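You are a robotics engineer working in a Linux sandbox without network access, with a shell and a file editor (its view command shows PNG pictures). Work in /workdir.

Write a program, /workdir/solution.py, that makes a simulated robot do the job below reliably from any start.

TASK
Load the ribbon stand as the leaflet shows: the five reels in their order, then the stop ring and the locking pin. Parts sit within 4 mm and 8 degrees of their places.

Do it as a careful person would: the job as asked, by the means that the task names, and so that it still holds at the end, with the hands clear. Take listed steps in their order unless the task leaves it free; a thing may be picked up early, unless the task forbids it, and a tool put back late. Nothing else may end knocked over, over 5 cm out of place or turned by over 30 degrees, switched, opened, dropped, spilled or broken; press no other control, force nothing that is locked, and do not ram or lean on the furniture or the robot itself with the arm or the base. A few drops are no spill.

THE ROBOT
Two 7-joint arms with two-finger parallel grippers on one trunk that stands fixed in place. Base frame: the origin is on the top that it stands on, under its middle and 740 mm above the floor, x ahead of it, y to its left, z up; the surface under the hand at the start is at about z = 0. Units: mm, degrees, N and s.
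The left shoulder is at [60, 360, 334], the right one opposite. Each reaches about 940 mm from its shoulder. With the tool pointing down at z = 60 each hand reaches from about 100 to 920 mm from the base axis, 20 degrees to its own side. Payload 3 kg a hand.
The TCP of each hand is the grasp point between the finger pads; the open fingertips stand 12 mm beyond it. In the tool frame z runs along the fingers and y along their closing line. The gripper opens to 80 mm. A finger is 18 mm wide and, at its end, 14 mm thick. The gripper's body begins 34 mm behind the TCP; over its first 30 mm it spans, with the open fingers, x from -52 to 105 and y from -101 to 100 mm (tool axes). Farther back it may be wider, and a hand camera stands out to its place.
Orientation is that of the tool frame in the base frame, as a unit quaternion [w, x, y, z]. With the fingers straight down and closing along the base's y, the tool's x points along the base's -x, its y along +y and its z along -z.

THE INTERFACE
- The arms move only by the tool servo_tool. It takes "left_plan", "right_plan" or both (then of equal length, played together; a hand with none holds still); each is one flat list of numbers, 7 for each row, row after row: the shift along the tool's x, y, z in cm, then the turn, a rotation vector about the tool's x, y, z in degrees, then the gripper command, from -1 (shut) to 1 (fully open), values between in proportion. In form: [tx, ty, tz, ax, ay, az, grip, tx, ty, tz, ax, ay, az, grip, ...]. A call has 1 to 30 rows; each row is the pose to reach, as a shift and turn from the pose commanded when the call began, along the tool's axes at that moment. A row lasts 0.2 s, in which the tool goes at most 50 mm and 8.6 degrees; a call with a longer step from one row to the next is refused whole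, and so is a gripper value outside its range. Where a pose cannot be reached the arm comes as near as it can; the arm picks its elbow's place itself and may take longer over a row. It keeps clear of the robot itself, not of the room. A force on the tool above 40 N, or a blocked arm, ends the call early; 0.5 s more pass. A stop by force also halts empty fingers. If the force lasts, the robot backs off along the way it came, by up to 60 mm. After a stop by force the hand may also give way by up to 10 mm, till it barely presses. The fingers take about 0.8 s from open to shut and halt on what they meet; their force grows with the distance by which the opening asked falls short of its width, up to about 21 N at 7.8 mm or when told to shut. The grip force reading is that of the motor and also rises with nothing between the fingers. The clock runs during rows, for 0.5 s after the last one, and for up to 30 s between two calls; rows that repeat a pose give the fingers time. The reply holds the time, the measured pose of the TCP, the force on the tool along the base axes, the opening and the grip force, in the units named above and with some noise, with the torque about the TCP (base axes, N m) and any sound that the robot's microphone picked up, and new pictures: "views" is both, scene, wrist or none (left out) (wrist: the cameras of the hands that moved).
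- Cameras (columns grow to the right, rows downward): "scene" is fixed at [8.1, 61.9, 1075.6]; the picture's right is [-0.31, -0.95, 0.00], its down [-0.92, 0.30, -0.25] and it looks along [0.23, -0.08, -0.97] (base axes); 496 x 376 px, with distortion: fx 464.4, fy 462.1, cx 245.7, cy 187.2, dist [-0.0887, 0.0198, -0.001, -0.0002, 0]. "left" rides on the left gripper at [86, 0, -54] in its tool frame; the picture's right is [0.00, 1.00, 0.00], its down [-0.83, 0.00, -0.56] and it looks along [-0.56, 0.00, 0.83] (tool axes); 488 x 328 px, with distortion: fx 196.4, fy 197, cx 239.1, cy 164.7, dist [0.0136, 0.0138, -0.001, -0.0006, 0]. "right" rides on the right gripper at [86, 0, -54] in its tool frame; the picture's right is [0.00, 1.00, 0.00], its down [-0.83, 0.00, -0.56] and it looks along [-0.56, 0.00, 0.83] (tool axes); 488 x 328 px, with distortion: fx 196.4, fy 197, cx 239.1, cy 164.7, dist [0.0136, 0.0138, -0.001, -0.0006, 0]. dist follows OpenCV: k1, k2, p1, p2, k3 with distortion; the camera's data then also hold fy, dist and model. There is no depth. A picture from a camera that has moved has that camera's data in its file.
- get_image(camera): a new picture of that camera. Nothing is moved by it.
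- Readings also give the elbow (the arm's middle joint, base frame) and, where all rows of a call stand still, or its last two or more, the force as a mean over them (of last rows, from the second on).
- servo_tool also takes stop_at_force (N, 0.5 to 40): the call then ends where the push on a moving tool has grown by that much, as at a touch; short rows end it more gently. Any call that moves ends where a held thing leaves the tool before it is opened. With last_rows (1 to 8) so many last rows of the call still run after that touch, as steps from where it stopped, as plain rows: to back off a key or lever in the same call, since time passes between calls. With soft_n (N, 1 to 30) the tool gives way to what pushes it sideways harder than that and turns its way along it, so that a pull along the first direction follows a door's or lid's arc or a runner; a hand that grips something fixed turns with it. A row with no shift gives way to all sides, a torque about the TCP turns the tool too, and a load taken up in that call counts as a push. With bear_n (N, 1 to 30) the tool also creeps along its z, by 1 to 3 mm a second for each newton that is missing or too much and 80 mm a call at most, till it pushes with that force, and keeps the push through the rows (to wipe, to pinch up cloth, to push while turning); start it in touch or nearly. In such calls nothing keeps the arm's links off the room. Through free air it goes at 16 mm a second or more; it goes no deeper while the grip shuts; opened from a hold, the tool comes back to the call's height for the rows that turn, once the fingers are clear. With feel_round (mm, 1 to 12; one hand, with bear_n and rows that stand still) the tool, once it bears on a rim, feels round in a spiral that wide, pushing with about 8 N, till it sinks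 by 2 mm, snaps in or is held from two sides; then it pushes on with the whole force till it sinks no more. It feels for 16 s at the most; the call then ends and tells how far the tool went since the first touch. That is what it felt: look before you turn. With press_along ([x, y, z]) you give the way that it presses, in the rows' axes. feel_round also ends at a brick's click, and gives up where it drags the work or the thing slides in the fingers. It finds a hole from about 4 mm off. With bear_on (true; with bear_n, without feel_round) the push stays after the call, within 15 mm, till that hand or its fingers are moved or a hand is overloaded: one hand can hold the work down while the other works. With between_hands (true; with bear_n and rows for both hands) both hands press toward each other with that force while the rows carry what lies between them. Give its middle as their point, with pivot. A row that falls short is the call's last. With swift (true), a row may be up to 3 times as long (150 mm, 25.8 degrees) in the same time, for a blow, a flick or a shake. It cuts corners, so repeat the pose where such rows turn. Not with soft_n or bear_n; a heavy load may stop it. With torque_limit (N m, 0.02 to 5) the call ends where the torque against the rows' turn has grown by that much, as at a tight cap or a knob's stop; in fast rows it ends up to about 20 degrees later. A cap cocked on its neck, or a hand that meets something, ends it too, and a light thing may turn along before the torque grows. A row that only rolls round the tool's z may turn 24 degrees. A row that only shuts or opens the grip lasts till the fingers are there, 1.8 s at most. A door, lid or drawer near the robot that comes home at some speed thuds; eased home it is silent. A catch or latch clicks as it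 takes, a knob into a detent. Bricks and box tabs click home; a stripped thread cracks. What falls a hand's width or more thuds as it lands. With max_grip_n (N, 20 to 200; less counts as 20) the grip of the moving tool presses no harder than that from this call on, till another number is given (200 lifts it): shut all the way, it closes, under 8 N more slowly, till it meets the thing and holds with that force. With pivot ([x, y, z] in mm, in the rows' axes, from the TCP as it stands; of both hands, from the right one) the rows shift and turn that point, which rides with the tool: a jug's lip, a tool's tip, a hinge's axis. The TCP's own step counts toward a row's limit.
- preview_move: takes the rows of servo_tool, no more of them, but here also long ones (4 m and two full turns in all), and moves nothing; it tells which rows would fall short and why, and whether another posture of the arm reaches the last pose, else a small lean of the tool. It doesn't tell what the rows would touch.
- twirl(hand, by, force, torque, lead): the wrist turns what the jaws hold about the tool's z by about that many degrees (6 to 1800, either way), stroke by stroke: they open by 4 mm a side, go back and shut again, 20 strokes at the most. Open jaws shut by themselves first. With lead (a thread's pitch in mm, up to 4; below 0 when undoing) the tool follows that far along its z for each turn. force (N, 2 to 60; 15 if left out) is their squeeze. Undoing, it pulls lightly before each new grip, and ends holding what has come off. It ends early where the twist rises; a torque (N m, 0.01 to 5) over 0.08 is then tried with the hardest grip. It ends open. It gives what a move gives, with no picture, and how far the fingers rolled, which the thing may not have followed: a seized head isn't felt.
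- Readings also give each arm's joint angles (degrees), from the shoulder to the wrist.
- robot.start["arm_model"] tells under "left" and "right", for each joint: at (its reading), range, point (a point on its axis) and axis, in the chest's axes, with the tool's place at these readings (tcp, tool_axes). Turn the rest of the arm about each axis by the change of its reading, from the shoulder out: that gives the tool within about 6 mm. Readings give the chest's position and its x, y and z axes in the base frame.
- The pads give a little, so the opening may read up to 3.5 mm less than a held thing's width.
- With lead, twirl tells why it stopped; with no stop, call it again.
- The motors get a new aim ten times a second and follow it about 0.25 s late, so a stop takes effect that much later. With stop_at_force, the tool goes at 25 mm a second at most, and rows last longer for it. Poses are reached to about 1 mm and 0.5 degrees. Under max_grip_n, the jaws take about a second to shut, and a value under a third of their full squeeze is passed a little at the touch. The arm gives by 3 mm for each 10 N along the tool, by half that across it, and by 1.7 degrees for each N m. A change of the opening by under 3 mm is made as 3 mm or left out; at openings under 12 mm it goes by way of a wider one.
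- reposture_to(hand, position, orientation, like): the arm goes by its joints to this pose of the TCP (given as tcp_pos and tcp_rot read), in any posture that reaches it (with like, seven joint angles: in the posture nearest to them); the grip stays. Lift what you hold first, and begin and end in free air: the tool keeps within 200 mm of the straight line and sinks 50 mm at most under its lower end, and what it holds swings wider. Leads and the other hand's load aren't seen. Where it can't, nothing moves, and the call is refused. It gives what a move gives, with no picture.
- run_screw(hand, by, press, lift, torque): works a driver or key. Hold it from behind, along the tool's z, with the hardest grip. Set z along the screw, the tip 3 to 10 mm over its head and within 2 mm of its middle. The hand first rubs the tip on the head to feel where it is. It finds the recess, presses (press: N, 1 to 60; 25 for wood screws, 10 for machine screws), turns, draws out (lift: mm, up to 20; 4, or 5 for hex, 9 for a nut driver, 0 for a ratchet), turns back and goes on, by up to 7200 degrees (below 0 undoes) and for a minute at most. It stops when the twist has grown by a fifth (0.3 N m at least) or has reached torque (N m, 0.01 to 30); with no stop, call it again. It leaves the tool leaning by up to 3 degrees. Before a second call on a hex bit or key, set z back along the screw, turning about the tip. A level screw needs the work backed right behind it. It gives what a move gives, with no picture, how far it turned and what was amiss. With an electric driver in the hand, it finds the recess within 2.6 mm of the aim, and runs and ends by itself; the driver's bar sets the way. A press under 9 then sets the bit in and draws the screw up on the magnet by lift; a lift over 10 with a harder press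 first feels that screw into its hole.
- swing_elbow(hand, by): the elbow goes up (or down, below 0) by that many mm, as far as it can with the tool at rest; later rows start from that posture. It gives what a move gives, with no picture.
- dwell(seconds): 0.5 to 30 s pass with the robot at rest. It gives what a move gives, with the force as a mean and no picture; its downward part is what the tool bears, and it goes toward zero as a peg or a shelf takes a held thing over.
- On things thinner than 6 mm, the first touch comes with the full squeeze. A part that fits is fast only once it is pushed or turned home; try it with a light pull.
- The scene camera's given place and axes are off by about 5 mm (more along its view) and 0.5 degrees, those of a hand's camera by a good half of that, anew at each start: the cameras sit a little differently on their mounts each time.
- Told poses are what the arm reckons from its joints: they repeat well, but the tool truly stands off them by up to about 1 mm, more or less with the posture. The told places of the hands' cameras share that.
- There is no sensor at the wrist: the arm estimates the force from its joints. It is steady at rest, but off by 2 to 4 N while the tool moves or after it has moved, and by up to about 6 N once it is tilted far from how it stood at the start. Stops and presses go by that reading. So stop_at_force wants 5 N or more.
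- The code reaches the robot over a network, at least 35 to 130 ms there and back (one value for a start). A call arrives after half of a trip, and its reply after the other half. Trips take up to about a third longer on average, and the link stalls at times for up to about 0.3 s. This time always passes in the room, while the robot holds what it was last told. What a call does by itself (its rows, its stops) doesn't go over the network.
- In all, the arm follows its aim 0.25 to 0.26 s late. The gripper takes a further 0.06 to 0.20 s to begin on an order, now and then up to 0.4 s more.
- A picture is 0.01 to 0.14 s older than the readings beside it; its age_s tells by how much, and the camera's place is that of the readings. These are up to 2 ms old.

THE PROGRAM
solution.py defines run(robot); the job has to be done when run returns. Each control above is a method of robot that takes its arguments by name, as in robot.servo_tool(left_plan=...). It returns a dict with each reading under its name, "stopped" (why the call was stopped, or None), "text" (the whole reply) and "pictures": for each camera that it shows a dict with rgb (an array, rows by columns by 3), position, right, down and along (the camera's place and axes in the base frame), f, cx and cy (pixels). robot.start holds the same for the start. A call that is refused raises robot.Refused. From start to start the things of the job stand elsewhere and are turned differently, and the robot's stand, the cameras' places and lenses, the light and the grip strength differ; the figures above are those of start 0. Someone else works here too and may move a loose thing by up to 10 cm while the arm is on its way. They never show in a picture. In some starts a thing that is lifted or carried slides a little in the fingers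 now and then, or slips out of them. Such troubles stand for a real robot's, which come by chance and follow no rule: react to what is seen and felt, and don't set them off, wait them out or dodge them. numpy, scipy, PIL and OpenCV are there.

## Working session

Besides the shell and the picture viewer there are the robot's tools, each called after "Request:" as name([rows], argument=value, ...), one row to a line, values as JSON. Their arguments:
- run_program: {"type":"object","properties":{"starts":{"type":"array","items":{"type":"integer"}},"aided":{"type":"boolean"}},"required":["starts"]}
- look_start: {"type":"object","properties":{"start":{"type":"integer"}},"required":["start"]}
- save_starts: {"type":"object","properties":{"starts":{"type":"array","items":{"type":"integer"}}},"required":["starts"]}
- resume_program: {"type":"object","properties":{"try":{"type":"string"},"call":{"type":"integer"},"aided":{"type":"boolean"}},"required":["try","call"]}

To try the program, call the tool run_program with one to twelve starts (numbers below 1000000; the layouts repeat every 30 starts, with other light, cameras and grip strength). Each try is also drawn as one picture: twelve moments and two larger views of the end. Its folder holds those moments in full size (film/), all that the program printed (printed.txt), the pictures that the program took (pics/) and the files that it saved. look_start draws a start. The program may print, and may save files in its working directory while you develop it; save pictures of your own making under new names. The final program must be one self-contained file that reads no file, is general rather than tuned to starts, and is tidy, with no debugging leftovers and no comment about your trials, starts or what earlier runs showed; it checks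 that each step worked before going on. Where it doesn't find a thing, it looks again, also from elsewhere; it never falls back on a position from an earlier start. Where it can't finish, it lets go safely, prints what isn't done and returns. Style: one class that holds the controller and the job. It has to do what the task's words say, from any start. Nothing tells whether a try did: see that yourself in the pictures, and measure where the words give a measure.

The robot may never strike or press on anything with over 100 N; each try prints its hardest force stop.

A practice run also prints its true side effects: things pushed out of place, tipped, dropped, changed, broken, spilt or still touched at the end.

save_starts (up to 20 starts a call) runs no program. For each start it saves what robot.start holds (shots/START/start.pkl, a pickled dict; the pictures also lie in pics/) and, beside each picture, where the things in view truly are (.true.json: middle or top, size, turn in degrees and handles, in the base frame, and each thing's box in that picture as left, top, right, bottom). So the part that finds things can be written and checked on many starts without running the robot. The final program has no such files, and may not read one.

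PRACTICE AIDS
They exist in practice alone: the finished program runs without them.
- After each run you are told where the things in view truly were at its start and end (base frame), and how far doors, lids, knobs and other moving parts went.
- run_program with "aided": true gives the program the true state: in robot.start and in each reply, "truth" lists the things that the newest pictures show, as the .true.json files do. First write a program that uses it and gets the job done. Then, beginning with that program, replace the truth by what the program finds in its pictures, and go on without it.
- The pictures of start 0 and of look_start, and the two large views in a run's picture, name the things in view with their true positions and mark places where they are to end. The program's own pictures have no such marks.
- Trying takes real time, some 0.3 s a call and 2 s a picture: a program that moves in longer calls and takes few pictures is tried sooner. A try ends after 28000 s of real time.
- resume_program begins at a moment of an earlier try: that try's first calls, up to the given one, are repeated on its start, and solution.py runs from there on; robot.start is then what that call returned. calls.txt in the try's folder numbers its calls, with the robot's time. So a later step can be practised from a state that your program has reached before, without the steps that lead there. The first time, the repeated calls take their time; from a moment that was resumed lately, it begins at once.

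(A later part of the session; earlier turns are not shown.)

```bash
cd /workdir; cat src/c_vision.py src/d_arm.py
```

```text
# ---------------------------------------------------------------- pictures

def finger_solids(opening):
    inner = opening / 2
    finger = [box((-10, inner - 0.5, -14), (10, inner + 16, 13)), box((-12, inner, -40), (12, inner + 28, -12)),
              box((-17, inner - 1, -60), (17, inner + 42, -27))]
    return finger + placed(turn("z", 180), finger)


def told_eye(picture):
    eye = shift(*picture["position"])
    eye[:3, :3] = Rotation.from_matrix(np.transpose([picture[k] for k in ("right", "down", "along")])).as_matrix()
    return eye


def ramp(value, low, high, soft):
    return np.clip(np.minimum(value - low, high - value) / soft + 0.5, 0, 1)


def likeness(image):
    """For each colour a map of how well each pixel has it, from 0 to 1."""
    hue, saturation, brightness = np.moveaxis(cv2.cvtColor(image, cv2.COLOR_RGB2HSV), -1, 0)
    saturation = saturation * brightness / (brightness + 10)
    maps = np.zeros((UNSEEN,) + hue.shape, np.float32)
    for colour, (middle, play, pale, deep, dark, light) in SHADES.items():
        off = (hue - middle + 180) % 360 - 180
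        maps[colour] = (ramp(off, -play, play, play / 2) * ramp(brightness, dark, light, 30)
                        * ramp(saturation, pale, deep, 0.03 + 0.25 * saturation))
    return maps


def make_view(picture, camera, opening):
    tool = told_eye(picture) @ inv(camera.told)
    image = cv2.GaussianBlur(picture["rgb"].astype(np.float32), (0, 0), 0.6) * camera.gains
    return Record(picture=picture, tool=tool, eye=tool @ camera.place, fingers=placed(tool, finger_solids(opening)),
                  dist=picture["dist"], focal=np.array([picture["f"], picture["fy"]]),
                  centre=np.array([picture["cx"], picture["cy"]]), image=image, maps=likeness(image))


def pixels(view, points):
    """Where points, given in the camera's frame, show in the picture."""
    x, y = np.moveaxis(points[..., :2] / np.maximum(points[..., 2:], 1), -1, 0)
    k1, k2, p1, p2 = view.dist[:4]
    square = np.minimum(x * x + y * y, 4)
    swell = 1 + square * (k1 + k2 * square)
    return view.centre + view.focal * np.stack([x * swell + 2 * p1 * x * y + p2 * (square + 2 * x * x),
                                                y * swell + 2 * p2 * x * y + p1 * (square + 2 * y * y)], -1)


def inside(view, spots, border=0):
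    return np.all((spots >= border) & (spots <= np.array(view.image.shape[1::-1]) - 1 - border), -1)


def rays_through(view, spots):
    """The rays through pixels, in the base frame, each one unit deep along the camera's axis."""
    lens = np.array([[view.focal[0], 0, view.centre[0]], [0, view.focal[1], view.centre[1]], [0, 0, 1]])
    flat = cv2.undistortPoints(spots.reshape(-1, 1, 2).astype(float), lens, np.array(view.dist)).reshape(spots.shape)
    return np.concatenate([flat, np.ones_like(flat[..., :1])], -1) @ view.eye[:3, :3].T


def depth_map(view, solids):
    """How deep in the picture the first of the solids stands at each pixel."""
    height, width = view.image.shape[:2]
    rays = rays_through(view, np.dstack(np.meshgrid(np.arange(1.5, width, 4), np.arange(1.5, height, 4))))
    return first_hit(solids, view.eye[:3, 3], rays).repeat(4, 0).repeat(4, 1)[:height, :width]


def sample(view, maps, layers, points):
    """The maps' values where points, given in the camera's frame, show; and whether they are in the picture."""
    spots = pixels(view, points)
    shown = inside(view, spots) & (points[..., 2] > 15)
    columns, rows = np.moveaxis(np.where(shown[..., None], spots + 0.5, 0).astype(int), -1, 0)
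    return [values[layers, rows, columns] if values.ndim == 3 else values[rows, columns] for values in maps], shown


def evidence(view, item):
    """For each colour a map of how each pixel speaks for (1) or against (-1) a thing's face of that colour."""
    maps = view.maps - view.maps[TABLE]
    if item.colour <= BROWN:
        maps[:BRASS] = 1.6 * view.maps[:BRASS] - 0.6
        maps[WHITE] = -(view.maps[item.colour] + view.maps[TABLE]) / 3
    return maps


def agreement(item, poses, sights, count=300):
    """For each pose: the pixels that agree with the model less those that don't, and all that it shows in."""
    spots = item.spots[:count]
    normals = item.areas[spots] / norm(item.areas[spots], axis=1, keepdims=True)
    agree, area = np.zeros((2, len(poses)))
    for view, maps, depths in sights:
        to_camera = inv(view.eye) @ poses
        points = carry(to_camera, item.centres[spots])
        (votes, depth), shown = sample(view, (maps, depths), item.colours[spots], points)
        facing = np.maximum(0, -np.sum(normals @ to_camera[:, :3, :3].swapaxes(1, 2) * points, -1))
        cover = facing / np.maximum(points[..., 2], 15) ** 3 * (shown & (points[..., 2] < depth + 2))
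        cover *= view.focal[0] ** 2 * item.surface / count
        agree += np.sum(cover * votes, 1)
        area += np.sum(cover, 1)
    return agree, area


def borne_out(item, pose, sights):
    (agree,), (area,) = agreement(item, pose[None], sights)
    return agree > 0.12 * area + 30


def climb(seeds, worth, spread, rounds, chance):
    """Improve the best of the seed poses by ever smaller random steps; returns the best pose reached."""
    poses, worths = seeds, worth(seeds, 80)
    for keep, size in zip(np.geomspace(24, 1, rounds).round().astype(int), np.geomspace(1, 0.07, rounds)):
        poses = poses[np.argsort(-worths)[:keep]]
        steps = chance.normal(size=(len(poses), max(16, 200 // len(poses)), 6)) * spread * size
        steps[:, 0] = 0
        trials = poses[:, None] @ nudge(steps)
        values = worth(trials.reshape(-1, 4, 4), 120 if size > 0.3 else 300).reshape(steps.shape[:2])
        poses, worths = trials[np.arange(len(poses)), values.argmax(1)], values.max(1)
    return poses[worths.argmax()]


def seeds_in(item, sights, heights, chance):
    """Level poses, headed at random, that put a thing about where pixels of its colour are."""
    points = []
    for view, maps, depths in sights:
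        rows, columns = np.nonzero((maps[item.colour] > 0.3) & (depths > 0))
        if len(rows):
            chosen = chance.integers(len(rows), size=1600 // len(sights))
            rays = rays_through(view, np.c_[columns[chosen], rows[chosen]])
            reach = (chance.uniform(*heights, len(rays)) - view.eye[2, 3]) / np.minimum(rays[:, 2], -0.01)
            points.append(view.eye[:3, 3] + rays * reach[:, None])
    points = np.concatenate(points or [np.zeros((0, 3))])
    points[:, :2] += chance.normal(0, 0.25 * item.radius if item.is_part else 0, (len(points), 2))
    return nudge(np.c_[points, np.zeros((len(points), 2)), chance.uniform(-180, 180, len(points))])


def outline(item, pose, view, others):
    """The model's visible contours: points, pixels, normals, lengths, and the colour that lies behind each normal.

    A normal is one pixel or half a millimetre long, whichever is more.
    """
    eye = view.eye[:3, 3]
    to_camera = inv(view.eye) @ pose
    front = np.sum(item.areas * (inv(to_camera)[:3, 3] - item.centres), 1)[item.sides] > 0
    colours = item.colours[item.sides]
    chosen = np.flatnonzero((front[:, 0] != front[:, 1]) | (front.all(1) & (colours[:, 0] != colours[:, 1])))
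    faces = item.sides[chosen, np.where(front, colours, 99)[chosen].argmin(1)]
    points = item.edges[chosen].mean(1)
    ends = pixels(view, carry(to_camera, item.edges[chosen]))
    spots, normals = ends.mean(1), (ends[:, 1] - ends[:, 0])[:, ::-1] * [-1, 1]
    normals[np.sum(normals * (pixels(view, carry(to_camera, item.centres[faces])) - spots), 1) > 0] *= -1
    length = norm(normals, axis=1)
    rays = carry(pose, points) - eye
    depth = carry(to_camera, points)[:, 2]
    shown = inside(view, spots, 5) & (depth > 15) & (length > 0.2)
    shown &= first_hit(placed(pose, item.solids), eye, rays, 0.4) > 1
    shown &= first_hit(view.fingers + others, eye, rays) > 1 - 1 / norm(rays, axis=1)
    length = length[shown] / np.maximum(1, 0.5 * view.focal[0] / depth[shown])
    return points[shown], spots[shown], normals[shown] / length[:, None], length, item.colours[faces[shown]]


def nearest_edges(view, spots, normals, colours, reach):
    """How far along its normal the likeliest edge lies from each spot, and how sharp that edge is."""
    steps = np.arange(-reach - 1.5, reach + 1.51, 0.25)
    lines = spots[:, None] + normals[:, None] * steps[:, None]
    sideways = normals[:, None, ::-1] * [1, -1]
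    profile = np.mean([cv2.remap(view.image, (lines + sideways * k).astype(np.float32), None, cv2.INTER_CUBIC,
                                 borderMode=cv2.BORDER_REPLICATE) for k in (-1, 0, 1)], 0)
    slope = norm(profile[:, 4:] - profile[:, :-4], axis=2)
    middle, steps = slope[:, 2:-2], steps[4:-4]
    peaks = middle * (middle >= slope[:, 1:-3]) * (middle >= slope[:, 3:-1])
    columns, rows = np.moveaxis(np.clip(lines + 0.5, 0, np.array(view.image.shape[1::-1]) - 1).astype(int), -1, 0)
    own = view.maps[np.minimum(colours, BRASS)[:, None], rows, columns] * (colours[:, None] <= BRASS)
    fading = np.maximum(0, own[:, :-8] - own[:, 8:])
    best = (peaks * (0.1 + fading) * np.exp(-0.5 * (steps / reach) ** 2)).argmax(1)
    rows = np.arange(len(best))
    before, at, after = (slope[rows, best + k] for k in (0, 2, 4))
    between = np.clip((before - after) / np.minimum(before - 2 * at + after, -1e-6), -2, 2)
    return steps[best] + between / 4, peaks[rows, best]


def fit_edges(item, pose, views, others, play, reaches):
    """Draw the model's contours onto the pictures' edges: the pose, and the share of them that lie on one."""
    state, spread, share = np.zeros(6), np.maximum(play, 0.001), 0.0
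    for reach in reaches:
        found = []
        for view in views:
            points, spots, normals, length, colours = outline(item, pose @ nudge(state), view, others)
            if len(points):
                off, sharp = nearest_edges(view, spots, normals, colours, reach)
                weight = np.minimum(sharp / 30, 1) * (sharp > 6) * np.minimum(length / 3, 1)
                scales = normals / np.sum(normals ** 2, 1, keepdims=True)
                found.append((view, points, spots + normals * off[:, None], scales, weight))
        if not found:
            return pose, 0.0
        weights = np.concatenate([f[4] for f in found])
        for _ in range(3):
            poses = pose @ nudge(state + np.vstack([np.zeros(6), 1e-3 * np.eye(6)]))
            misses = np.hstack([np.sum((pixels(view, carry(inv(view.eye) @ poses, points)) - seen) * scales, -1)
                                for view, points, seen, scales, _ in found])
            miss, slopes = misses[0], (misses[1:] - misses[0]) / 1e-3
            trust = slopes * weights / (1 + (miss / (reach / 4)) ** 2) / 0.5 ** 2
            state -= np.linalg.solve(trust @ slopes.T + np.diag(spread ** -2), trust @ miss + state / spread ** 2)
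        share = np.mean((np.abs(miss) < 0.8) & (weights > 0))
    return pose @ nudge(state), share


def settled(part, pose, floor):
    """The nearest pose in which a part lies or stands straight on its floor, and the play that is left to it."""
    standing = abs(pose[2, 0]) > 0.7
    pose = shift(*pose[:3, 3]) @ turn("z", heading(pose)) @ turn("y", -90 * np.sign(pose[2, 0]) * standing)
    lowest = carry(pose, part.centres)[:, 2].min()
    return shift(z=np.clip(lowest, 0, floor) - lowest) @ pose, (2, 2, 2, 0, 0.3, 0.3 if standing else 6)


def calibrate(camera, views, opening):
    """Find how a camera sits on its mount, and its colour cast, from the fingers in its pictures."""
    views = [Record(**{**vars(view), "eye": camera.place, "fingers": []}) for view in views]
    fits = [fit_edges(finger_pads(opening), shift(*start), views, [], (9, 9, 9, 0.3, 0.3, 0.3), (6, 4, 3, 2, 1.5, 1.2))
            for start in itertools.product((0, -4, 4), repeat=3)]
    pose, share = max(fits, key=lambda fit: fit[1])
    camera.place = inv(pose) @ camera.place
    flanks = np.array([(9, side * (opening / 2 + y), z) for side in (1, -1) for y, z in ((12, 4), (12.5, 0), (13, -3), (17, -15))])
    columns, rows = pixels(views[0], carry(inv(camera.place), flanks)).round().astype(int).T
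    grey = np.median([view.image[rows, columns] for view in views], (0, 1))
    camera.gains = camera.gains * grey.mean() / grey
    return share


def ground_map(views, colour, points):
    """How well each point has a colour, in the view that shows it best."""
    found = [sample(view, [view.maps[colour]], None, carry(inv(view.eye), points)) for view in views]
    return np.max([values * shown for (values,), shown in found], 0)


def table_ends(views):
    """How far the table top reaches: to the right, to the left and ahead."""
    ahead, across = np.arange(100, 1000, 10.0), np.arange(-1000, 1001, 10.0)
    top = ground_map(views, TABLE, np.dstack(np.meshgrid(ahead, across, [0.0], indexing="ij")))
    top = cv2.medianBlur(top.astype(np.float32), 3) > 0.5
    columns, rows = across[top[:40].mean(0) > 0.5], ahead[top.mean(1) > 0.15]
    if not len(columns) or not len(rows):
        raise RuntimeError("the table top was not seen")
    return columns.min(), columns.max(), rows.max()


def reel_order(views, pose):
    """The reels' colours from the post outward, as the leaflet's picture from above has them."""
    colours = np.array([colour for colour, _ in REELS.values()])
    upward, across = np.arange(12.0, 76), np.arange(-20.0, -175, -1)
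    points = carry(pose @ SHEET, np.dstack(np.meshgrid(upward, across, [0.0], indexing="ij")))
    heights = np.array([[np.convolve(ground_map([view], colour, points).sum(0), np.ones(11) / 11, "same")
                         for colour in colours] for view in views])
    best = heights[heights.max(2).min(1).argmax()]
    if best.max(1).min() < 19:
        raise RuntimeError("the leaflet could not be read")
    return colours[np.argsort(best.argmax(1))].tolist()


# ---------------------------------------------------------------- the arms

DOWN = turn("x", 180)       # a tool that points down, with its camera on the side of +x
UPRIGHT = turn("y", -90)
PARKED = np.array([0, -45, 0, 100, 0, 125, 0], float)
MAST = [box((-110, -30, 0), (82, 30, 110))] + placed(UPRIGHT, [drum(0, 45, 54)])
MAST += placed(shift(z=100) @ turn("y", -12), [box((-30, -18, 0), (12, 18, 1000))])


def hand_balls(opening):
    """Balls (x, y, z, radius) that cover the gripper and its camera, in the tool's frame."""
    balls = [(x, side * (opening / 2 + share * thick), z, 0)
             for z, thick in ((12, 14), (2, 14), (-8, 16), (-20, 21), (-32, 26))
             for x in (-9, 0, 9) for share in (0, 0.5, 1) for side in (-1, 1)]
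    balls += [(x, y, -45, 15) for x in (-20, 0, 20) for y in np.linspace(-90, 90, 11)]
    balls += [(0, y, -72, 38) for y in np.linspace(-68, 68, 5)]
    balls += [(-42, 0, -55, 17), (-40, 0, -80, 20), (86, 0, -56, 24), (55, 0, -78, 26)]
    return np.array(balls, float)


def part_balls(part, frame):
    return np.c_[carry(frame, part.centres[part.spots[:120]]), np.zeros(120)]


def make_arm(model, chest):
    """Joint twists from the arm's model, and balls that cover its links."""
    axes = np.array(model["axis"]) @ chest[:3, :3].T
    axes /= norm(axes, axis=1, keepdims=True)
    points = carry(chest, np.array(model["point"]))
    tool = shift(*model["tcp"])
    tool[:3, :3] = Rotation.from_matrix(np.transpose(model["tool_axes"])).as_matrix()
    tool = chest @ tool
    twists = np.zeros((7, 4, 4))
    twists[:, :3, :3] = np.cross(np.eye(3), axes[:, None])
    twists[:, :3, 3] = np.cross(points, axes)
    shoulder, elbow, wrist = points[1], points[3], points[5]
    forearm = axes[4] * np.sign(axes[4] @ (wrist - elbow))
    balls = [(0, shoulder - [0, 0, k], 50) for k in (110, 220)] + [(0, shoulder + axes[1] * k, 68) for k in (-62, 62)]
    balls += [(1, shoulder + (points[2] - shoulder) * k, 72) for k in (0.45, 0.8)]
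    balls += [(2, elbow + axes[3] * k, 70) for k in (-55, 0, 55)]
    balls += [(4, wrist - forearm * back + axes[5] * out, radius) for back, out, radius in
              ((370, 0, 72), (290, 0, 72), (220, 10, 70), (150, 55, 58), (75, 78, 56), (0, 78, 62), (0, 0, 64))]
    balls += [(5, tool[:3, 3] - tool[:3, 2] * back, 58) for back in (145, 200, 240)]
    links, centres, radii = map(np.array, zip(*balls))
    column = placed(shift(*shoulder[:2]) @ UPRIGHT, [drum(0, 70, 74), drum(70, shoulder[2] + 70, 61)])
    foot = placed(shift(*shoulder[:2]), [box((-160, -100, 0), (20, 100, 140))])
    limits = np.array(model["range"]).T
    limits[0, 3] = 30       # here the elbow is all but straight
    return Record(zero=np.array(model["at"]), limits=limits, axes=axes, points=points, tool=tool,
                  twists=twists, links=links, centres=centres, radii=radii, base=column + foot)


def link_frames(arm, joints):
    angles = np.radians(joints - arm.zero)[..., None, None]
    frames = np.eye(4) + np.sin(angles) * arm.twists + (1 - np.cos(angles)) * (arm.twists @ arm.twists)
    for k in range(1, 7):
        frames[..., k, :, :] = frames[..., k - 1, :, :] @ frames[..., k, :, :]
    return frames


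def tool_at(arm, joints):
    return link_frames(arm, joints)[..., 6, :, :] @ arm.tool


def follow(arm, joints, goal, rounds):
    """Postures led to a tool pose by the least joint motion, and whether each got there."""
    for _ in range(rounds + 1):
        frames = link_frames(arm, joints)
        tool = frames[:, 6] @ arm.tool
        step = step_between(tool, goal).reshape(-1, 2, 3) * [[1 / 300], [np.pi / 180]]
        error = (step @ tool[:, :3, :3].swapaxes(1, 2)).reshape(-1, 6)
        size = norm(error, axis=1)
        axes = (frames[..., :3, :3] @ arm.axes[..., None])[..., 0]
        points = (frames[..., :3, :3] @ arm.points[..., None])[..., 0] + frames[..., :3, 3]
        effect = np.concatenate([np.cross(axes, tool[:, None, :3, 3] - points) / 300, axes], -1)
        push = np.linalg.solve(effect.swapaxes(1, 2) @ effect + 2e-3 * np.eye(6), error[..., None])
        change = np.degrees(effect @ push)[..., 0] / np.maximum(1, size / 0.5)[:, None]
        joints = np.clip(joints + change, *arm.limits)
    return joints, size < 2e-3


def postures_along(arm, poses):
    """Joint tracks (track, step, joint) that run through the tool poses well inside the limits."""
    side = np.sign(arm.axes[0, 2])
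    aim = side * np.degrees(np.arctan2(*(poses[0][:3, 3] - arm.points[0])[1::-1]))
    seeds = np.array([(aim + swing, lean, twist, 130, 0, 50, roll) for swing, twist in
                      ((0, 0), (-35, 35), (35, -35), (35, 35), (-35, -35), (-70, 70), (70, -70))
                      for lean in (-30, 25) for roll in (-160, -45, 70)], float)
    joints, there = follow(arm, seeds, poses[0], 16)
    joints = joints[there]
    track = joints[np.unique(np.round(joints / 12), axis=0, return_index=True)[1], None]
    for start, end in zip(poses[:1] + poses, poses):
        step = step_between(start, end)
        count = int(max(norm(step[:3]) / 35, norm(step[3:]) / 8)) + 1
        for k in range(1, count + 1):
            if not len(track):
                return track
            joints, there = follow(arm, track[:, -1], start @ nudge(step * k / count), 2)
            inside = np.all((joints > arm.limits[0] + 5) & (joints < arm.limits[1] - 5), 1)
            track = np.concatenate([track, joints[:, None]], 1)[there & inside]
    return track


def find_way(start, goal, clear, limits, chance):
    """Postures from start to goal with clear lines between them; a tree of such ways is grown from either end."""
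    trees = [[start]], [[goal]]
    for attempt in range(1200):
        tree, other = trees[attempt % 2], trees[1 - attempt % 2]
        if attempt:
            aim = chance.dirichlet([1, 1, 0.5]) @ [start, goal, PARKED] + chance.normal(0, 10 + attempt ** 0.5, 7)
            way = min(tree, key=lambda way: norm(aim - way[-1]))
            joints = np.clip(way[-1] + (aim - way[-1]) * min(1, 35 / norm(aim - way[-1])), limits[0] + 6, limits[1] - 6)
            if not clear(way[-1], joints):
                continue
            tree.append(way + [joints])
        rest = min(other, key=lambda rest: norm(rest[-1] - tree[-1][-1]))
        if clear(tree[-1][-1], rest[-1]):
            way = (tree[-1] + rest[::-1])[::-1 if attempt % 2 else 1]
            for k in range(len(way) - 2, 0, -1):
                if clear(way[k - 1], way[k + 1]):
                    del way[k]
            return way[1:]
    raise RuntimeError("there is no clear way for the arm")


def arm_balls(arm, joints, extra):
    """Centres and radii of the links' balls, followed by extra balls that ride with the tool."""
    frames = link_frames(arm, joints)
    links = frames[..., arm.links, :, :]
    centres = (links[..., :3, :3] @ arm.centres[..., None])[..., 0] + links[..., :3, 3]
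    riding = carry(frames[..., 6, :, :] @ arm.tool, extra[:, :3])
    return np.concatenate([centres, riding], -2), np.r_[arm.radii, extra[:, 3]]


def strain(arm, track):
    """How awkward each joint track is: near a limit, or with the elbow swung out."""
    room = np.minimum(track - arm.limits[0], arm.limits[1] - track).min((1, 2))
    return np.maximum(0, 20 - room) / 6 + (np.abs(track[..., 2]) + np.abs(track[..., 4])).max(1) / 90
```

```bash
cd /workdir; cat src/e_job.py
```

```text
# ---------------------------------------------------------------- the controller and the job

HANDS = ("left", "right")
HOVER = 175.0               # height of the tool on its way, clear of the loaded stand
RESTS = [np.eye(4), turn("y", 90)]      # a part rests with its axis level or upright
LIFT = shift(z=18)          # how a part is first raised, before the hand draws back with it
TOUCH = 6.0                 # force that ends a careful move
FORK, ASTRIDE = 22.0, 13.0  # openings with which the fingers straddle the rod, and the top of a part
ARM_GAP, MAST_GAP = 70, 15  # room that an arm leaves to the other arm and to the camera's mast
LOOSE, FURNITURE = (2, 2, 2, 0, 6, 6), (6, 6, 1, 0.2, 0.2, 3)       # how far a fit may shift and turn a thing
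HELD, SLIDING, LEANING = (2, 0.3, 2, 0, 3, 1), (4, 0.7, 0.7, 0, 1.4, 1.4), (2, 3, 3, 0, 6, 6)
POKES = [(0, 0), (1.4, 0), (-1.4, 0), (2.8, 0), (-2.8, 0), (0.7, 1.1), (0.7, -1.1), (-0.7, 1.1), (-0.7, -1.1)]
VIEWPOINTS = [{"right": ((345, -400, 0), (345, -130, 0)), "left": ((345, 380, 0), (345, 130, 0))},
              {"right": ((430, -500, 40), (400, -60, -25)), "left": ((400, 400, -40), (400, 40, 25))},
              {"right": ((260, -560, -60), (300, -220, 60)), "left": ((330, 330, 50), (300, 200, -60))}]


class Loader:
    def __init__(self, robot):
        self.robot = robot
        self.reading = robot.start
        chest = shift(*robot.start["chest position"])
        chest[:3, :3] = np.transpose(robot.start["chest axes"])
        self.arms = {hand: make_arm(robot.start["arm_model"][hand], chest) for hand in HANDS}
        self.cameras = {}
        for self.hand in HANDS:
            told = inv(self.tool()) @ told_eye(robot.start["pictures"][self.hand])
            self.cameras[self.hand] = Record(told=told, place=told, gains=np.ones(3, np.float32))
        self.chance = np.random.default_rng(0)
        self.openings = {hand: 80.0 for hand in HANDS}
        self.hand = None            # the hand that is away from its parking place
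        self.load = None            # the part that it holds, with its frame in the tool
        self.way_out = None         # a pose that it has to go back through before it may rise
        self.overview = []          # the views of the last survey of the table
        self.viewpoints = itertools.cycle(VIEWPOINTS)
        self.stale = True           # whether the table has to be surveyed before anything else
        self.setbacks = 0           # how often something went wrong with the part at hand
        self.stand, self.leaflet, self.boards = ribbon_stand(), leaflet(), [parts_board(), parts_board()]
        self.pin = locking_pin()
        self.parts = [reel(name) for name in REELS] + [stop_ring(), self.pin]
        self.fixed = [box((-2000, -2000, -200), (2000, 2000, 0))] + MAST + self.arms["left"].base + self.arms["right"].base
        self.bounds = [box((100, -900, 0), (900, 900, 300))]    # unknown ground, until it has been looked at

    # ------------------------------------------------------------ moving

    def tool(self):
        w, x, y, z = self.reading[self.hand + "_tcp_rot"]
        frame = shift(*self.reading[self.hand + "_tcp_pos"])
        frame[:3, :3] = Rotation.from_quat([x, y, z, w]).as_matrix()
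        return frame

    def joints(self, hand):
        return np.array(self.reading[hand + "_joint angles"])

    def width(self):
        return self.reading[self.hand + "_gripper_width"]

    def command(self, control, **arguments):
        """Run a control; returns why it stopped early, if it did."""
        self.reading = control(**arguments)
        if self.load and self.width() < self.load.width - 4:
            lost, self.load, self.stale = self.load, None, True
            lost.part.pose = None
            self.set_fingers(lost.width + 3)
            raise RuntimeError(f"the {lost.part.name} slipped out of the fingers")
        return self.reading["stopped"]

    def servo(self, steps, **options):
        grip = self.openings[self.hand] / 40 - 1
        plan = [float(value) for step in steps for value in (*step[:3] / 10, *step[3:], grip)]
        return self.command(self.robot.servo_tool, **{self.hand + "_plan": plan}, **options)

    def glide(self, goal, touch=None, stride=5.0):
        """Go straight toward the goal; returns whether something stopped the tool."""
        step = step_between(self.tool(), goal)
        if norm(step[3:]) > 25:
            raise RuntimeError("the hand would have to turn too far this near to things")
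        count = min(30, int(max(norm(step[:3]) / (stride if touch else 25), norm(step[3:]) / 6)) + 1)
        options = {"stop_at_force": touch} if touch else {}
        return bool(self.servo([step * k / count for k in range(1, count + 1)], **options))

    def move(self, goal, touch=None):
        """Go straight to the goal, and make up what is missing."""
        for _ in range(3):
            if self.glide(goal, touch):
                raise RuntimeError("the hand met something on its way")
            if np.abs(step_between(self.tool(), goal)).max() < 1.8:
                return
        raise RuntimeError("the hand fell short of its goal")

    def set_fingers(self, opening):
        self.openings[self.hand] = min(80.0, opening)
        self.servo([np.zeros(6)] * 2)

    def withdraw(self):
        """Draw the hand back the way that it came in, and up."""
        if self.way_out is not None:
            self.move(self.way_out)
        self.way_out = None
        if self.tool()[2, 3] < HOVER - 5:
            self.move(raised(self.tool(), HOVER))

    def solids(self, *ignored):
        things = [self.stand, self.leaflet] + self.boards + self.parts
        ignored += (self.load.part,) if self.load else ()
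        return [solid for item in things if item.pose is not None and not any(item is other for other in ignored)
                for solid in placed(item.pose, item.solids)]

    def room(self, *ignored):
        return self.fixed + self.bounds + self.solids(*ignored)

    def riding(self):
        """The balls that cover the working hand and its load."""
        balls = hand_balls(self.width())
        return np.vstack([balls, part_balls(self.load.part, self.load.frame)]) if self.load else balls

    def clearance(self, hand, joints, balls, solids):
        """At each posture, the least gaps that an arm has to spare: to the other arm, and to the solids."""
        other = HANDS[hand == "left"]
        resting = self.joints(other) if hand == self.hand else PARKED
        around, girths = arm_balls(self.arms[other], resting, hand_balls(80)[-9:])
        centres, radii = arm_balls(self.arms[hand], joints, balls)
        between = (norm(centres[..., None, :] - around, axis=-1) - girths).min(-1) - ARM_GAP - radii
        far = centres[..., 6:, :]
        gaps = np.minimum(distance(solids, far), distance(MAST, far) - MAST_GAP) - radii[6:]
        return np.stack([between.min(-1), gaps.min(-1)], -1)

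    def posture_for(self, hand, poses):
        """The easiest clear posture from which the tool can be led through the poses: (cost, joints)."""
        arm = self.arms[hand]
        tracks = postures_along(arm, poses)
        if len(tracks):
            between, gaps = self.clearance(hand, tracks, hand_balls(0)[-9:] * [1, 1, 1, 0.5], self.room()).min(1).T
            now = self.joints(hand) if hand == self.hand else PARKED
            costs = strain(arm, tracks) + np.abs(tracks[:, 0] - now).max(1) / 400
            costs += np.maximum(0, 15 - gaps) / 10 + np.maximum(0, 10 - between) / 4 + 8 * (between < 0)
            costs += (self.setbacks / 3 if hand == self.hand else 0.3) + self.chance.uniform(0, self.setbacks / 2)
            costs[(gaps < 0) | (between < -ARM_GAP / 2)] = np.inf
            if costs.min() < np.inf:
                return costs.min(), tracks[costs.argmin(), 0]
        return np.inf, None

    def route(self, goal):
        """Postures that lead to the goal when the joints turn evenly from one to the next."""
        arm, start = self.arms[self.hand], self.joints(self.hand)
        balls, solids = self.riding(), self.room()
        ends = np.array([start, goal])
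        spare = self.clearance(self.hand, ends, balls, solids) - 1
        lowest = min(HOVER, *tool_at(arm, ends)[:, 2, 3]) - 15

        def clear(first, last):
            line = np.linspace(first, last, int(np.abs(last - first).max() / 4) + 2)
            margins = np.minimum([0, 12], (spare + np.abs(line[:, None] - ends).max(2)[..., None] / 3).min(1))
            return tool_at(arm, line)[:, 2, 3].min() > lowest and np.all(self.clearance(self.hand, line, balls, solids) > margins)

        return find_way(start, goal, clear, arm.limits, self.chance)

    def swing(self, joints, splits=2):
        """Turn the working arm's joints to a posture; a refused move is tried again in halves."""
        tool = tool_at(self.arms[self.hand], joints)
        x, y, z, w = Rotation.from_matrix(tool[:3, :3]).as_quat()
        try:
            if self.command(self.robot.reposture_to, hand=self.hand, position=tool[:3, 3].tolist(),
                            orientation=[w, x, y, z], like=joints.tolist()):
                raise RuntimeError("the arm met something on its way")
        except self.robot.Refused:
            if not splits:
                raise
            for half in ((self.joints(self.hand) + joints) / 2, joints):
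                self.swing(half, splits - 1)

    def travel(self, hand, goal):
        """Bring an arm to a posture through free air, with the other one parked."""
        if self.hand not in (hand, None):
            self.travel(self.hand, PARKED)
        self.hand = hand
        for target in self.route(goal):
            start = self.joints(hand)
            count = int(np.ceil(np.max((np.abs(target - start) - 1) / [50, 50, 50, 50, 70, 70, 330])))
            for joints in np.linspace(start, target, count + 1)[1:]:
                self.swing(joints)

    # ------------------------------------------------------------ choosing grips

    def seat(self, part):
        """A part's place on the stand, with x along the way that it goes in."""
        if part is self.pin:
            return self.stand.pose @ shift(CROSS_HOLE, 0, ROD_HEIGHT + ROD_RADIUS + PIN_SHOULDER + 0.5) @ turn("y", 90)
        before = sum(other.width for other in itertools.takewhile(lambda other: other is not part, self.parts))
        return self.stand.pose @ shift(POST_FACE + before + part.width / 2, 0, ROD_HEIGHT) @ turn("z", 180)

    def depth(self, part):
        """How far a part travels from its first touch of the rod to its place."""
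        if part is self.pin:
            return PIN_TIP - PIN_SHOULDER
        return ROD_TIP - (inv(self.stand.pose) @ self.seat(part))[0, 3] + part.width / 2

    def shortfall(self, part, pose):
        """How far a part at this pose still has to go to its place."""
        return -(inv(self.seat(part)) @ pose)[0, 3]

    @staticmethod
    def swept(poses, balls, solids):
        """The least gap between the solids and balls that ride through the poses."""
        frames = [poses[0][None]]
        for start, end in zip(poses, poses[1:]):
            step = step_between(start, end)
            frames.append(start @ nudge(np.linspace(step, 0 * step, int(norm(step[:3]) / 15) + 1, endpoint=False)))
        return (distance(solids, carry(np.concatenate(frames), balls[:, :3])) - balls[:, 3]).min()

    @staticmethod
    def approach(tool):
        near = tool @ shift(z=-55 if tool[2, 2] < -0.55 else -90)
        return [raised(near, max(HOVER, near[2, 3] + 30)), near, tool]

    def grips(self, part):
        """Ways to hold a part so that it can go onto the stand; the upright ones cost least."""
        pin = part is self.pin
        pitches = (90, 75, 60, 50, 45, 40, 35, 30) if pin else (0, 12, 25, 35, 45)
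        ways = (0,) if pin else (0, 180)
        grips = []
        for face, side, pitch, roll in itertools.product(ways, ways, pitches, range(0, 360, 12)):
            frame = levelled(part.pose @ turn("z", face)) @ turn("x", roll)
            grip = shift(-3 * pin) @ turn("y", -pitch) @ DOWN @ turn("z", side)
            lean = np.degrees(np.arccos(np.clip(-(frame @ grip)[2, 2], -1, 1)))
            aslant = np.degrees(np.arcsin(min(1, abs(frame[2, 1]))))
            if lean < 53:
                cost = (lean / 30) ** 2 + (abs(90 * pin - pitch) / 30) ** 2 + aslant / 12 + side / 120
                grips.append(Record(cost=cost, key=(pitch, side), frame=frame, tool=frame @ grip, span=2 * part.radius))
        return grips

    def make_room(self, part, tool, span, margin=2.0):
        """The opening, and the tool raised a little if need be, with which the fingers fit round a part."""
        solids = self.room(part)
        rises = np.arange(0, (9.5 if part is self.pin else 12.5) - margin / 2, 0.5)
        for slack in (16, 10, 6):
            balls = hand_balls(span + slack)
            points = carry(tool, balls[:, :3]) + rises[:, None, None] * [0, 0, 1]
            fits = np.flatnonzero((distance(solids, points) - balls[:, 3]).min(1) > margin)
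            if len(fits):
                higher = shift(z=rises[fits[0]]) @ tool
                if self.swept(self.approach(higher), balls, solids) > margin:
                    return span + slack, higher
        return None, None

    def plan_pick(self, part, grips, sequel):
        """The best hand and grip; sequel(hand, grip, held) is the cost of what is then done with the part."""
        best = Record(cost=np.inf)
        for grip in sorted(grips, key=lambda grip: grip.cost):
            if grip.cost + 1 >= best.cost:
                break
            opening, tool = self.make_room(part, grip.tool, grip.span)
            if tool is None:
                continue
            held = inv(tool) @ grip.frame
            if self.swept([LIFT @ pose for pose in self.approach(tool)], part_balls(part, held), self.room(part)) < -1:
                continue
            for hand in HANDS:
                cost = grip.cost + (grip.span + 16 - opening) / 8 + sequel(hand, grip, held)
                if cost < best.cost:
                    extra, joints = self.posture_for(hand, self.approach(tool) + [raised(tool, HOVER)])
                    if cost + extra < best.cost:
                        best = Record(cost=cost + extra, hand=hand, joints=joints, grip=grip, opening=opening)
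        return best

    def tool_for(self, part, grip, short):
        """The tool's pose when a part, with the tool at grip in its frame, is that far short of its place."""
        return self.seat(part) @ shift(-short) @ grip

    def plan_way_in(self, hands, part, grips, opening, start, end):
        """The best hand and grip, given as (cost, tool in the part's frame), to lead a part along its way in."""
        best = Record(cost=np.inf)
        solids, balls = self.room(part), hand_balls(opening)
        for cost, grip in sorted(grips, key=lambda pair: pair[0]):
            if cost + 0.5 > best.cost:
                break
            first, last = self.tool_for(part, grip, start), self.tool_for(part, grip, end)
            out = last @ shift(z=-part.radius - 15)
            poses = [raised(first, max(HOVER, first[2, 3] + 40)), first, last, out, raised(out, HOVER)]
            for hand in hands if self.swept(poses, balls, solids) > 0.5 else ():
                extra, joints = self.posture_for(hand, poses)
                if cost + extra < best.cost:
                    best = Record(cost=cost + extra, hand=hand, joints=joints, grip=grip, end=end)
        return best

    def plan_mount(self, hand, part, held):
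        """The best way to put the held pin into its hole, or to hang another part on the rod's end."""
        if abs(held[1, 0]) > 0.3:
            return Record(cost=np.inf)
        if part is self.pin:
            rolls, end = [(abs(np.sin(np.radians(roll))), roll) for roll in range(0, 360, 15)], 0
        else:
            rolls, end = [(abs(roll) / 15, roll) for roll in range(-45, 46, 15)], self.depth(part) - part.width - 8
        grips = [(cost, turn("x", roll) @ inv(held)) for cost, roll in rolls]
        return self.plan_way_in([hand], part, grips, 2 * part.radius + 7, self.depth(part) + 15, end)

    def plan_push(self, part):
        """The best way to bring the fingertips against the back of a part that is on the rod."""
        if part is self.pin:
            tips = [(0, turn("x", roll) @ turn("y", -90) @ DOWN @ shift(z=-12)) for roll in range(0, 360, 45)]
        else:
            hidden = 2 * (part.radius < self.parts[0].radius)       # from the post's side, behind the reels
            tips = [(abs(roll) / 15 + abs(pitch - 12) / 20 + hidden * (side == 0),
                     turn("x", roll) @ turn("y", -pitch) @ DOWN @ shift(-9, 0, -10) @ turn("z", side))
                    for roll in (0, 15, -15, 30, -30) for pitch in (12, 0, 25, 40) for side in (0, 180)]
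        grips = [(cost, shift(-part.width / 2) @ tool) for cost, tool in tips]
        return self.plan_way_in(HANDS, part, grips, FORK * (part is not self.pin), self.shortfall(part, part.pose) + 8, 0)

    def plan_fetch(self, part):
        costs = {}

        def sequel(hand, grip, held):
            if (hand, grip.key) not in costs:
                costs[hand, grip.key] = self.plan_mount(hand, part, held).cost
            return costs[hand, grip.key]

        return self.plan_pick(part, self.grips(part), sequel)

    def rough_grips(self, part):
        """Ways to take a part from above, good enough to move it to a better spot."""
        lying = abs(part.pose[2, 0]) < 0.7
        frame = levelled(part.pose @ turn("z", 180 * (part is not self.pin and part.pose[2, 0] > 0)))
        points = carry(part.pose, part.centres)
        yaws = np.arange(0, 360, 90 if lying and part is not self.pin else 10)
        grips = []
        for yaw, pitch, aside in itertools.product(yaws, (0, 20, -20, 35, -35, 50, -50, 65, -65), (0, 3, -3, 6, -6)):
            tool = shift(*frame[:3, 3]) @ turn("z", heading(frame) + yaw) @ shift(aside) @ turn("y", pitch) @ DOWN
            x, y, _ = carry(inv(tool), points).T
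            between = y[np.abs(x) < 11]
            if np.ptp(between) > np.ptp(y[np.abs(x) < 5]) + 3:
                continue
            aslant, endwise = np.abs(np.sin(np.radians([2 * yaw, yaw]))) * lying
            cost = abs(pitch) / 15 + abs(aside) / 4 + 4 * aslant + (6 if part is self.pin else 1) * endwise
            grips.append(Record(cost=cost, key=(yaw, pitch), frame=frame, span=np.ptp(between),
                                tool=tool @ shift(y=(between.min() + between.max()) / 2)))
        return sorted(grips, key=lambda grip: grip.cost)

    def openness(self, part, points):
        """For points on the table: how far the nearest thing is, and how much room a hand has there in all."""
        room, headroom = (distance(self.room(part)[1:], points * [1, 1, 0] + [0, 0, height]) for height in (8, 148))
        return room, np.minimum(room, 80) + np.minimum(headroom, 170) / 2

    def free_spots(self, part, attitude):
        """Resting poses on the open table in this attitude, the roomiest and most central first."""
        ground = np.array([(x, y, 0.0) for x in range(200, 600, 20) for y in range(-600, 601, 20)])
        room, worth = self.openness(part, ground)
        spots = []
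        for k in np.argsort(norm(ground - [400, 0, 0], axis=1) / 10 - worth):
            if room[k] > part.radius + 25 and all(norm(ground[k] - other) > 70 for other in spots):
                spots.append(ground[k])
        rest = shift(z=-carry(attitude, part.centres)[:, 2].min()) @ attitude
        return [shift(*spot[:2]) @ turn("z", yaw + 45 * k) @ rest for k, spot in enumerate(spots[:14]) for yaw in (0, 90, 180, 270)]

    def plan_set_down(self, hand, part, held, spots):
        """The best of the spots, given as (cost, pose), for a hand to put a held part down on."""
        best = Record(cost=np.inf)
        for (cost, spot), roll in itertools.product(spots, (0, 30, -30, 60, -60)):
            tool = spot @ turn("x", roll) @ inv(held)
            cost += (np.degrees(np.arccos(np.clip(-tool[2, 2], -1, 1))) / 30) ** 2
            if cost + 0.5 < best.cost and tool[2, 2] < -0.35:
                tool = self.make_room(part, tool, np.ptp(carry(held, part.centres)[:, 1]))[1]
                if tool is not None:
                    extra, joints = self.posture_for(hand, [raised(tool, HOVER), tool])
                    if cost + extra < best.cost:
                        best = Record(cost=cost + extra, joints=joints, tool=tool)
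        return best

    def good_spots(self, part):
        """Free spots, as (cost, pose), from which the part could be taken to the stand."""
        now, found = part.pose, []
        for attitude in RESTS[:1] if part is self.pin else RESTS:
            rated = ((self.plan_fetch(part).cost, part.pose) for part.pose in self.free_spots(part, attitude))
            found += itertools.islice((spot for spot in rated if spot[0] < np.inf), 8)
        part.pose = now
        return sorted(found, key=lambda spot: spot[0])

    def plan_shift(self, part, spots):
        costs = {}

        def sequel(hand, grip, held):
            if (hand, grip.key) not in costs:
                costs[hand, grip.key] = self.plan_set_down(hand, part, held, spots).cost - spots[0][0]
            return costs[hand, grip.key]

        return self.plan_pick(part, self.rough_grips(part) + self.grips(part), sequel)

    def pulls(self, part):
        """Shifts that bring a part to more open ground, as (gain, heading, shift)."""
        solids, balls, start = self.room(part)[1:], part_balls(part, np.eye(4)), shift(z=2) @ part.pose
        gap, before = min(0, self.swept([start], balls, solids)), self.openness(part, start[:3, 3])[1]
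        rolls = abs(start[2, 0]) < 0.7      # then it follows only straight across or along its axis, and not far
        turns, lengths = (range(0, 360, 90), (40,)) if rolls else (range(0, 360, 15), (40, 65, 90))
        for way, length in itertools.product(heading(start) + np.array(turns), lengths):
            pull = shift(*turn("z", way)[:3, 0] * length)
            gain = self.openness(part, (pull @ start)[:3, 3])[1] - before - length / 8
            if gain > 0 and self.swept([start, pull @ start], balls, solids) > gap - 1:
                yield gain, way, pull

    @staticmethod
    def tips_over(part, yaw, pitch):
        """The tool's pose with the fingertips just above a part's top."""
        aside = part.radius / 2 * np.sin(np.radians(pitch))
        tool = shift(*part.pose[:3, 3]) @ turn("z", yaw) @ shift(aside) @ turn("y", pitch) @ DOWN @ shift(z=-12)
        rises = np.arange(50.0)
        tips = carry(tool, hand_balls(ASTRIDE)[:18, :3]) + rises[:, None, None] * [0, 0, 1]
        touching = distance(placed(part.pose, part.solids), tips).min(1) < 2
        return shift(z=np.max(rises * touching) + 1.5) @ tool

    def plan_drag(self, part):
        """The best way to draw a hemmed-in part out with the fingertips on its top, or astride the pin's head."""
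        if part is self.pin:
            yaws, pitches = (90, 270) if abs(part.pose[2, 0]) < 0.4 else (), (0, 15, -15, 30, -30)
        else:
            yaws, pitches = (0, 90, 180, 270), range(-60, 61, 15)
        solids, balls, grips = self.room(part), hand_balls(ASTRIDE), []
        for (gain, way, pull), yaw, pitch in itertools.product(self.pulls(part), yaws, pitches):
            tool = self.tips_over(part, way + yaw, pitch)
            low = shift(z=-4) @ tool
            if self.swept([low, pull @ low, pull @ self.approach(low)[1]], balls, solids) > 1:
                grips.append(Record(cost=max(3, 8 - gain / 15) + abs(pitch) / 15, key=(way, pitch), frame=part.pose,
                                    tool=tool, span=ASTRIDE - 16, pull=pull))
        return self.plan_pick(part, grips, lambda hand, grip, held: self.posture_for(hand, [grip.pull @ grip.tool])[0])
```

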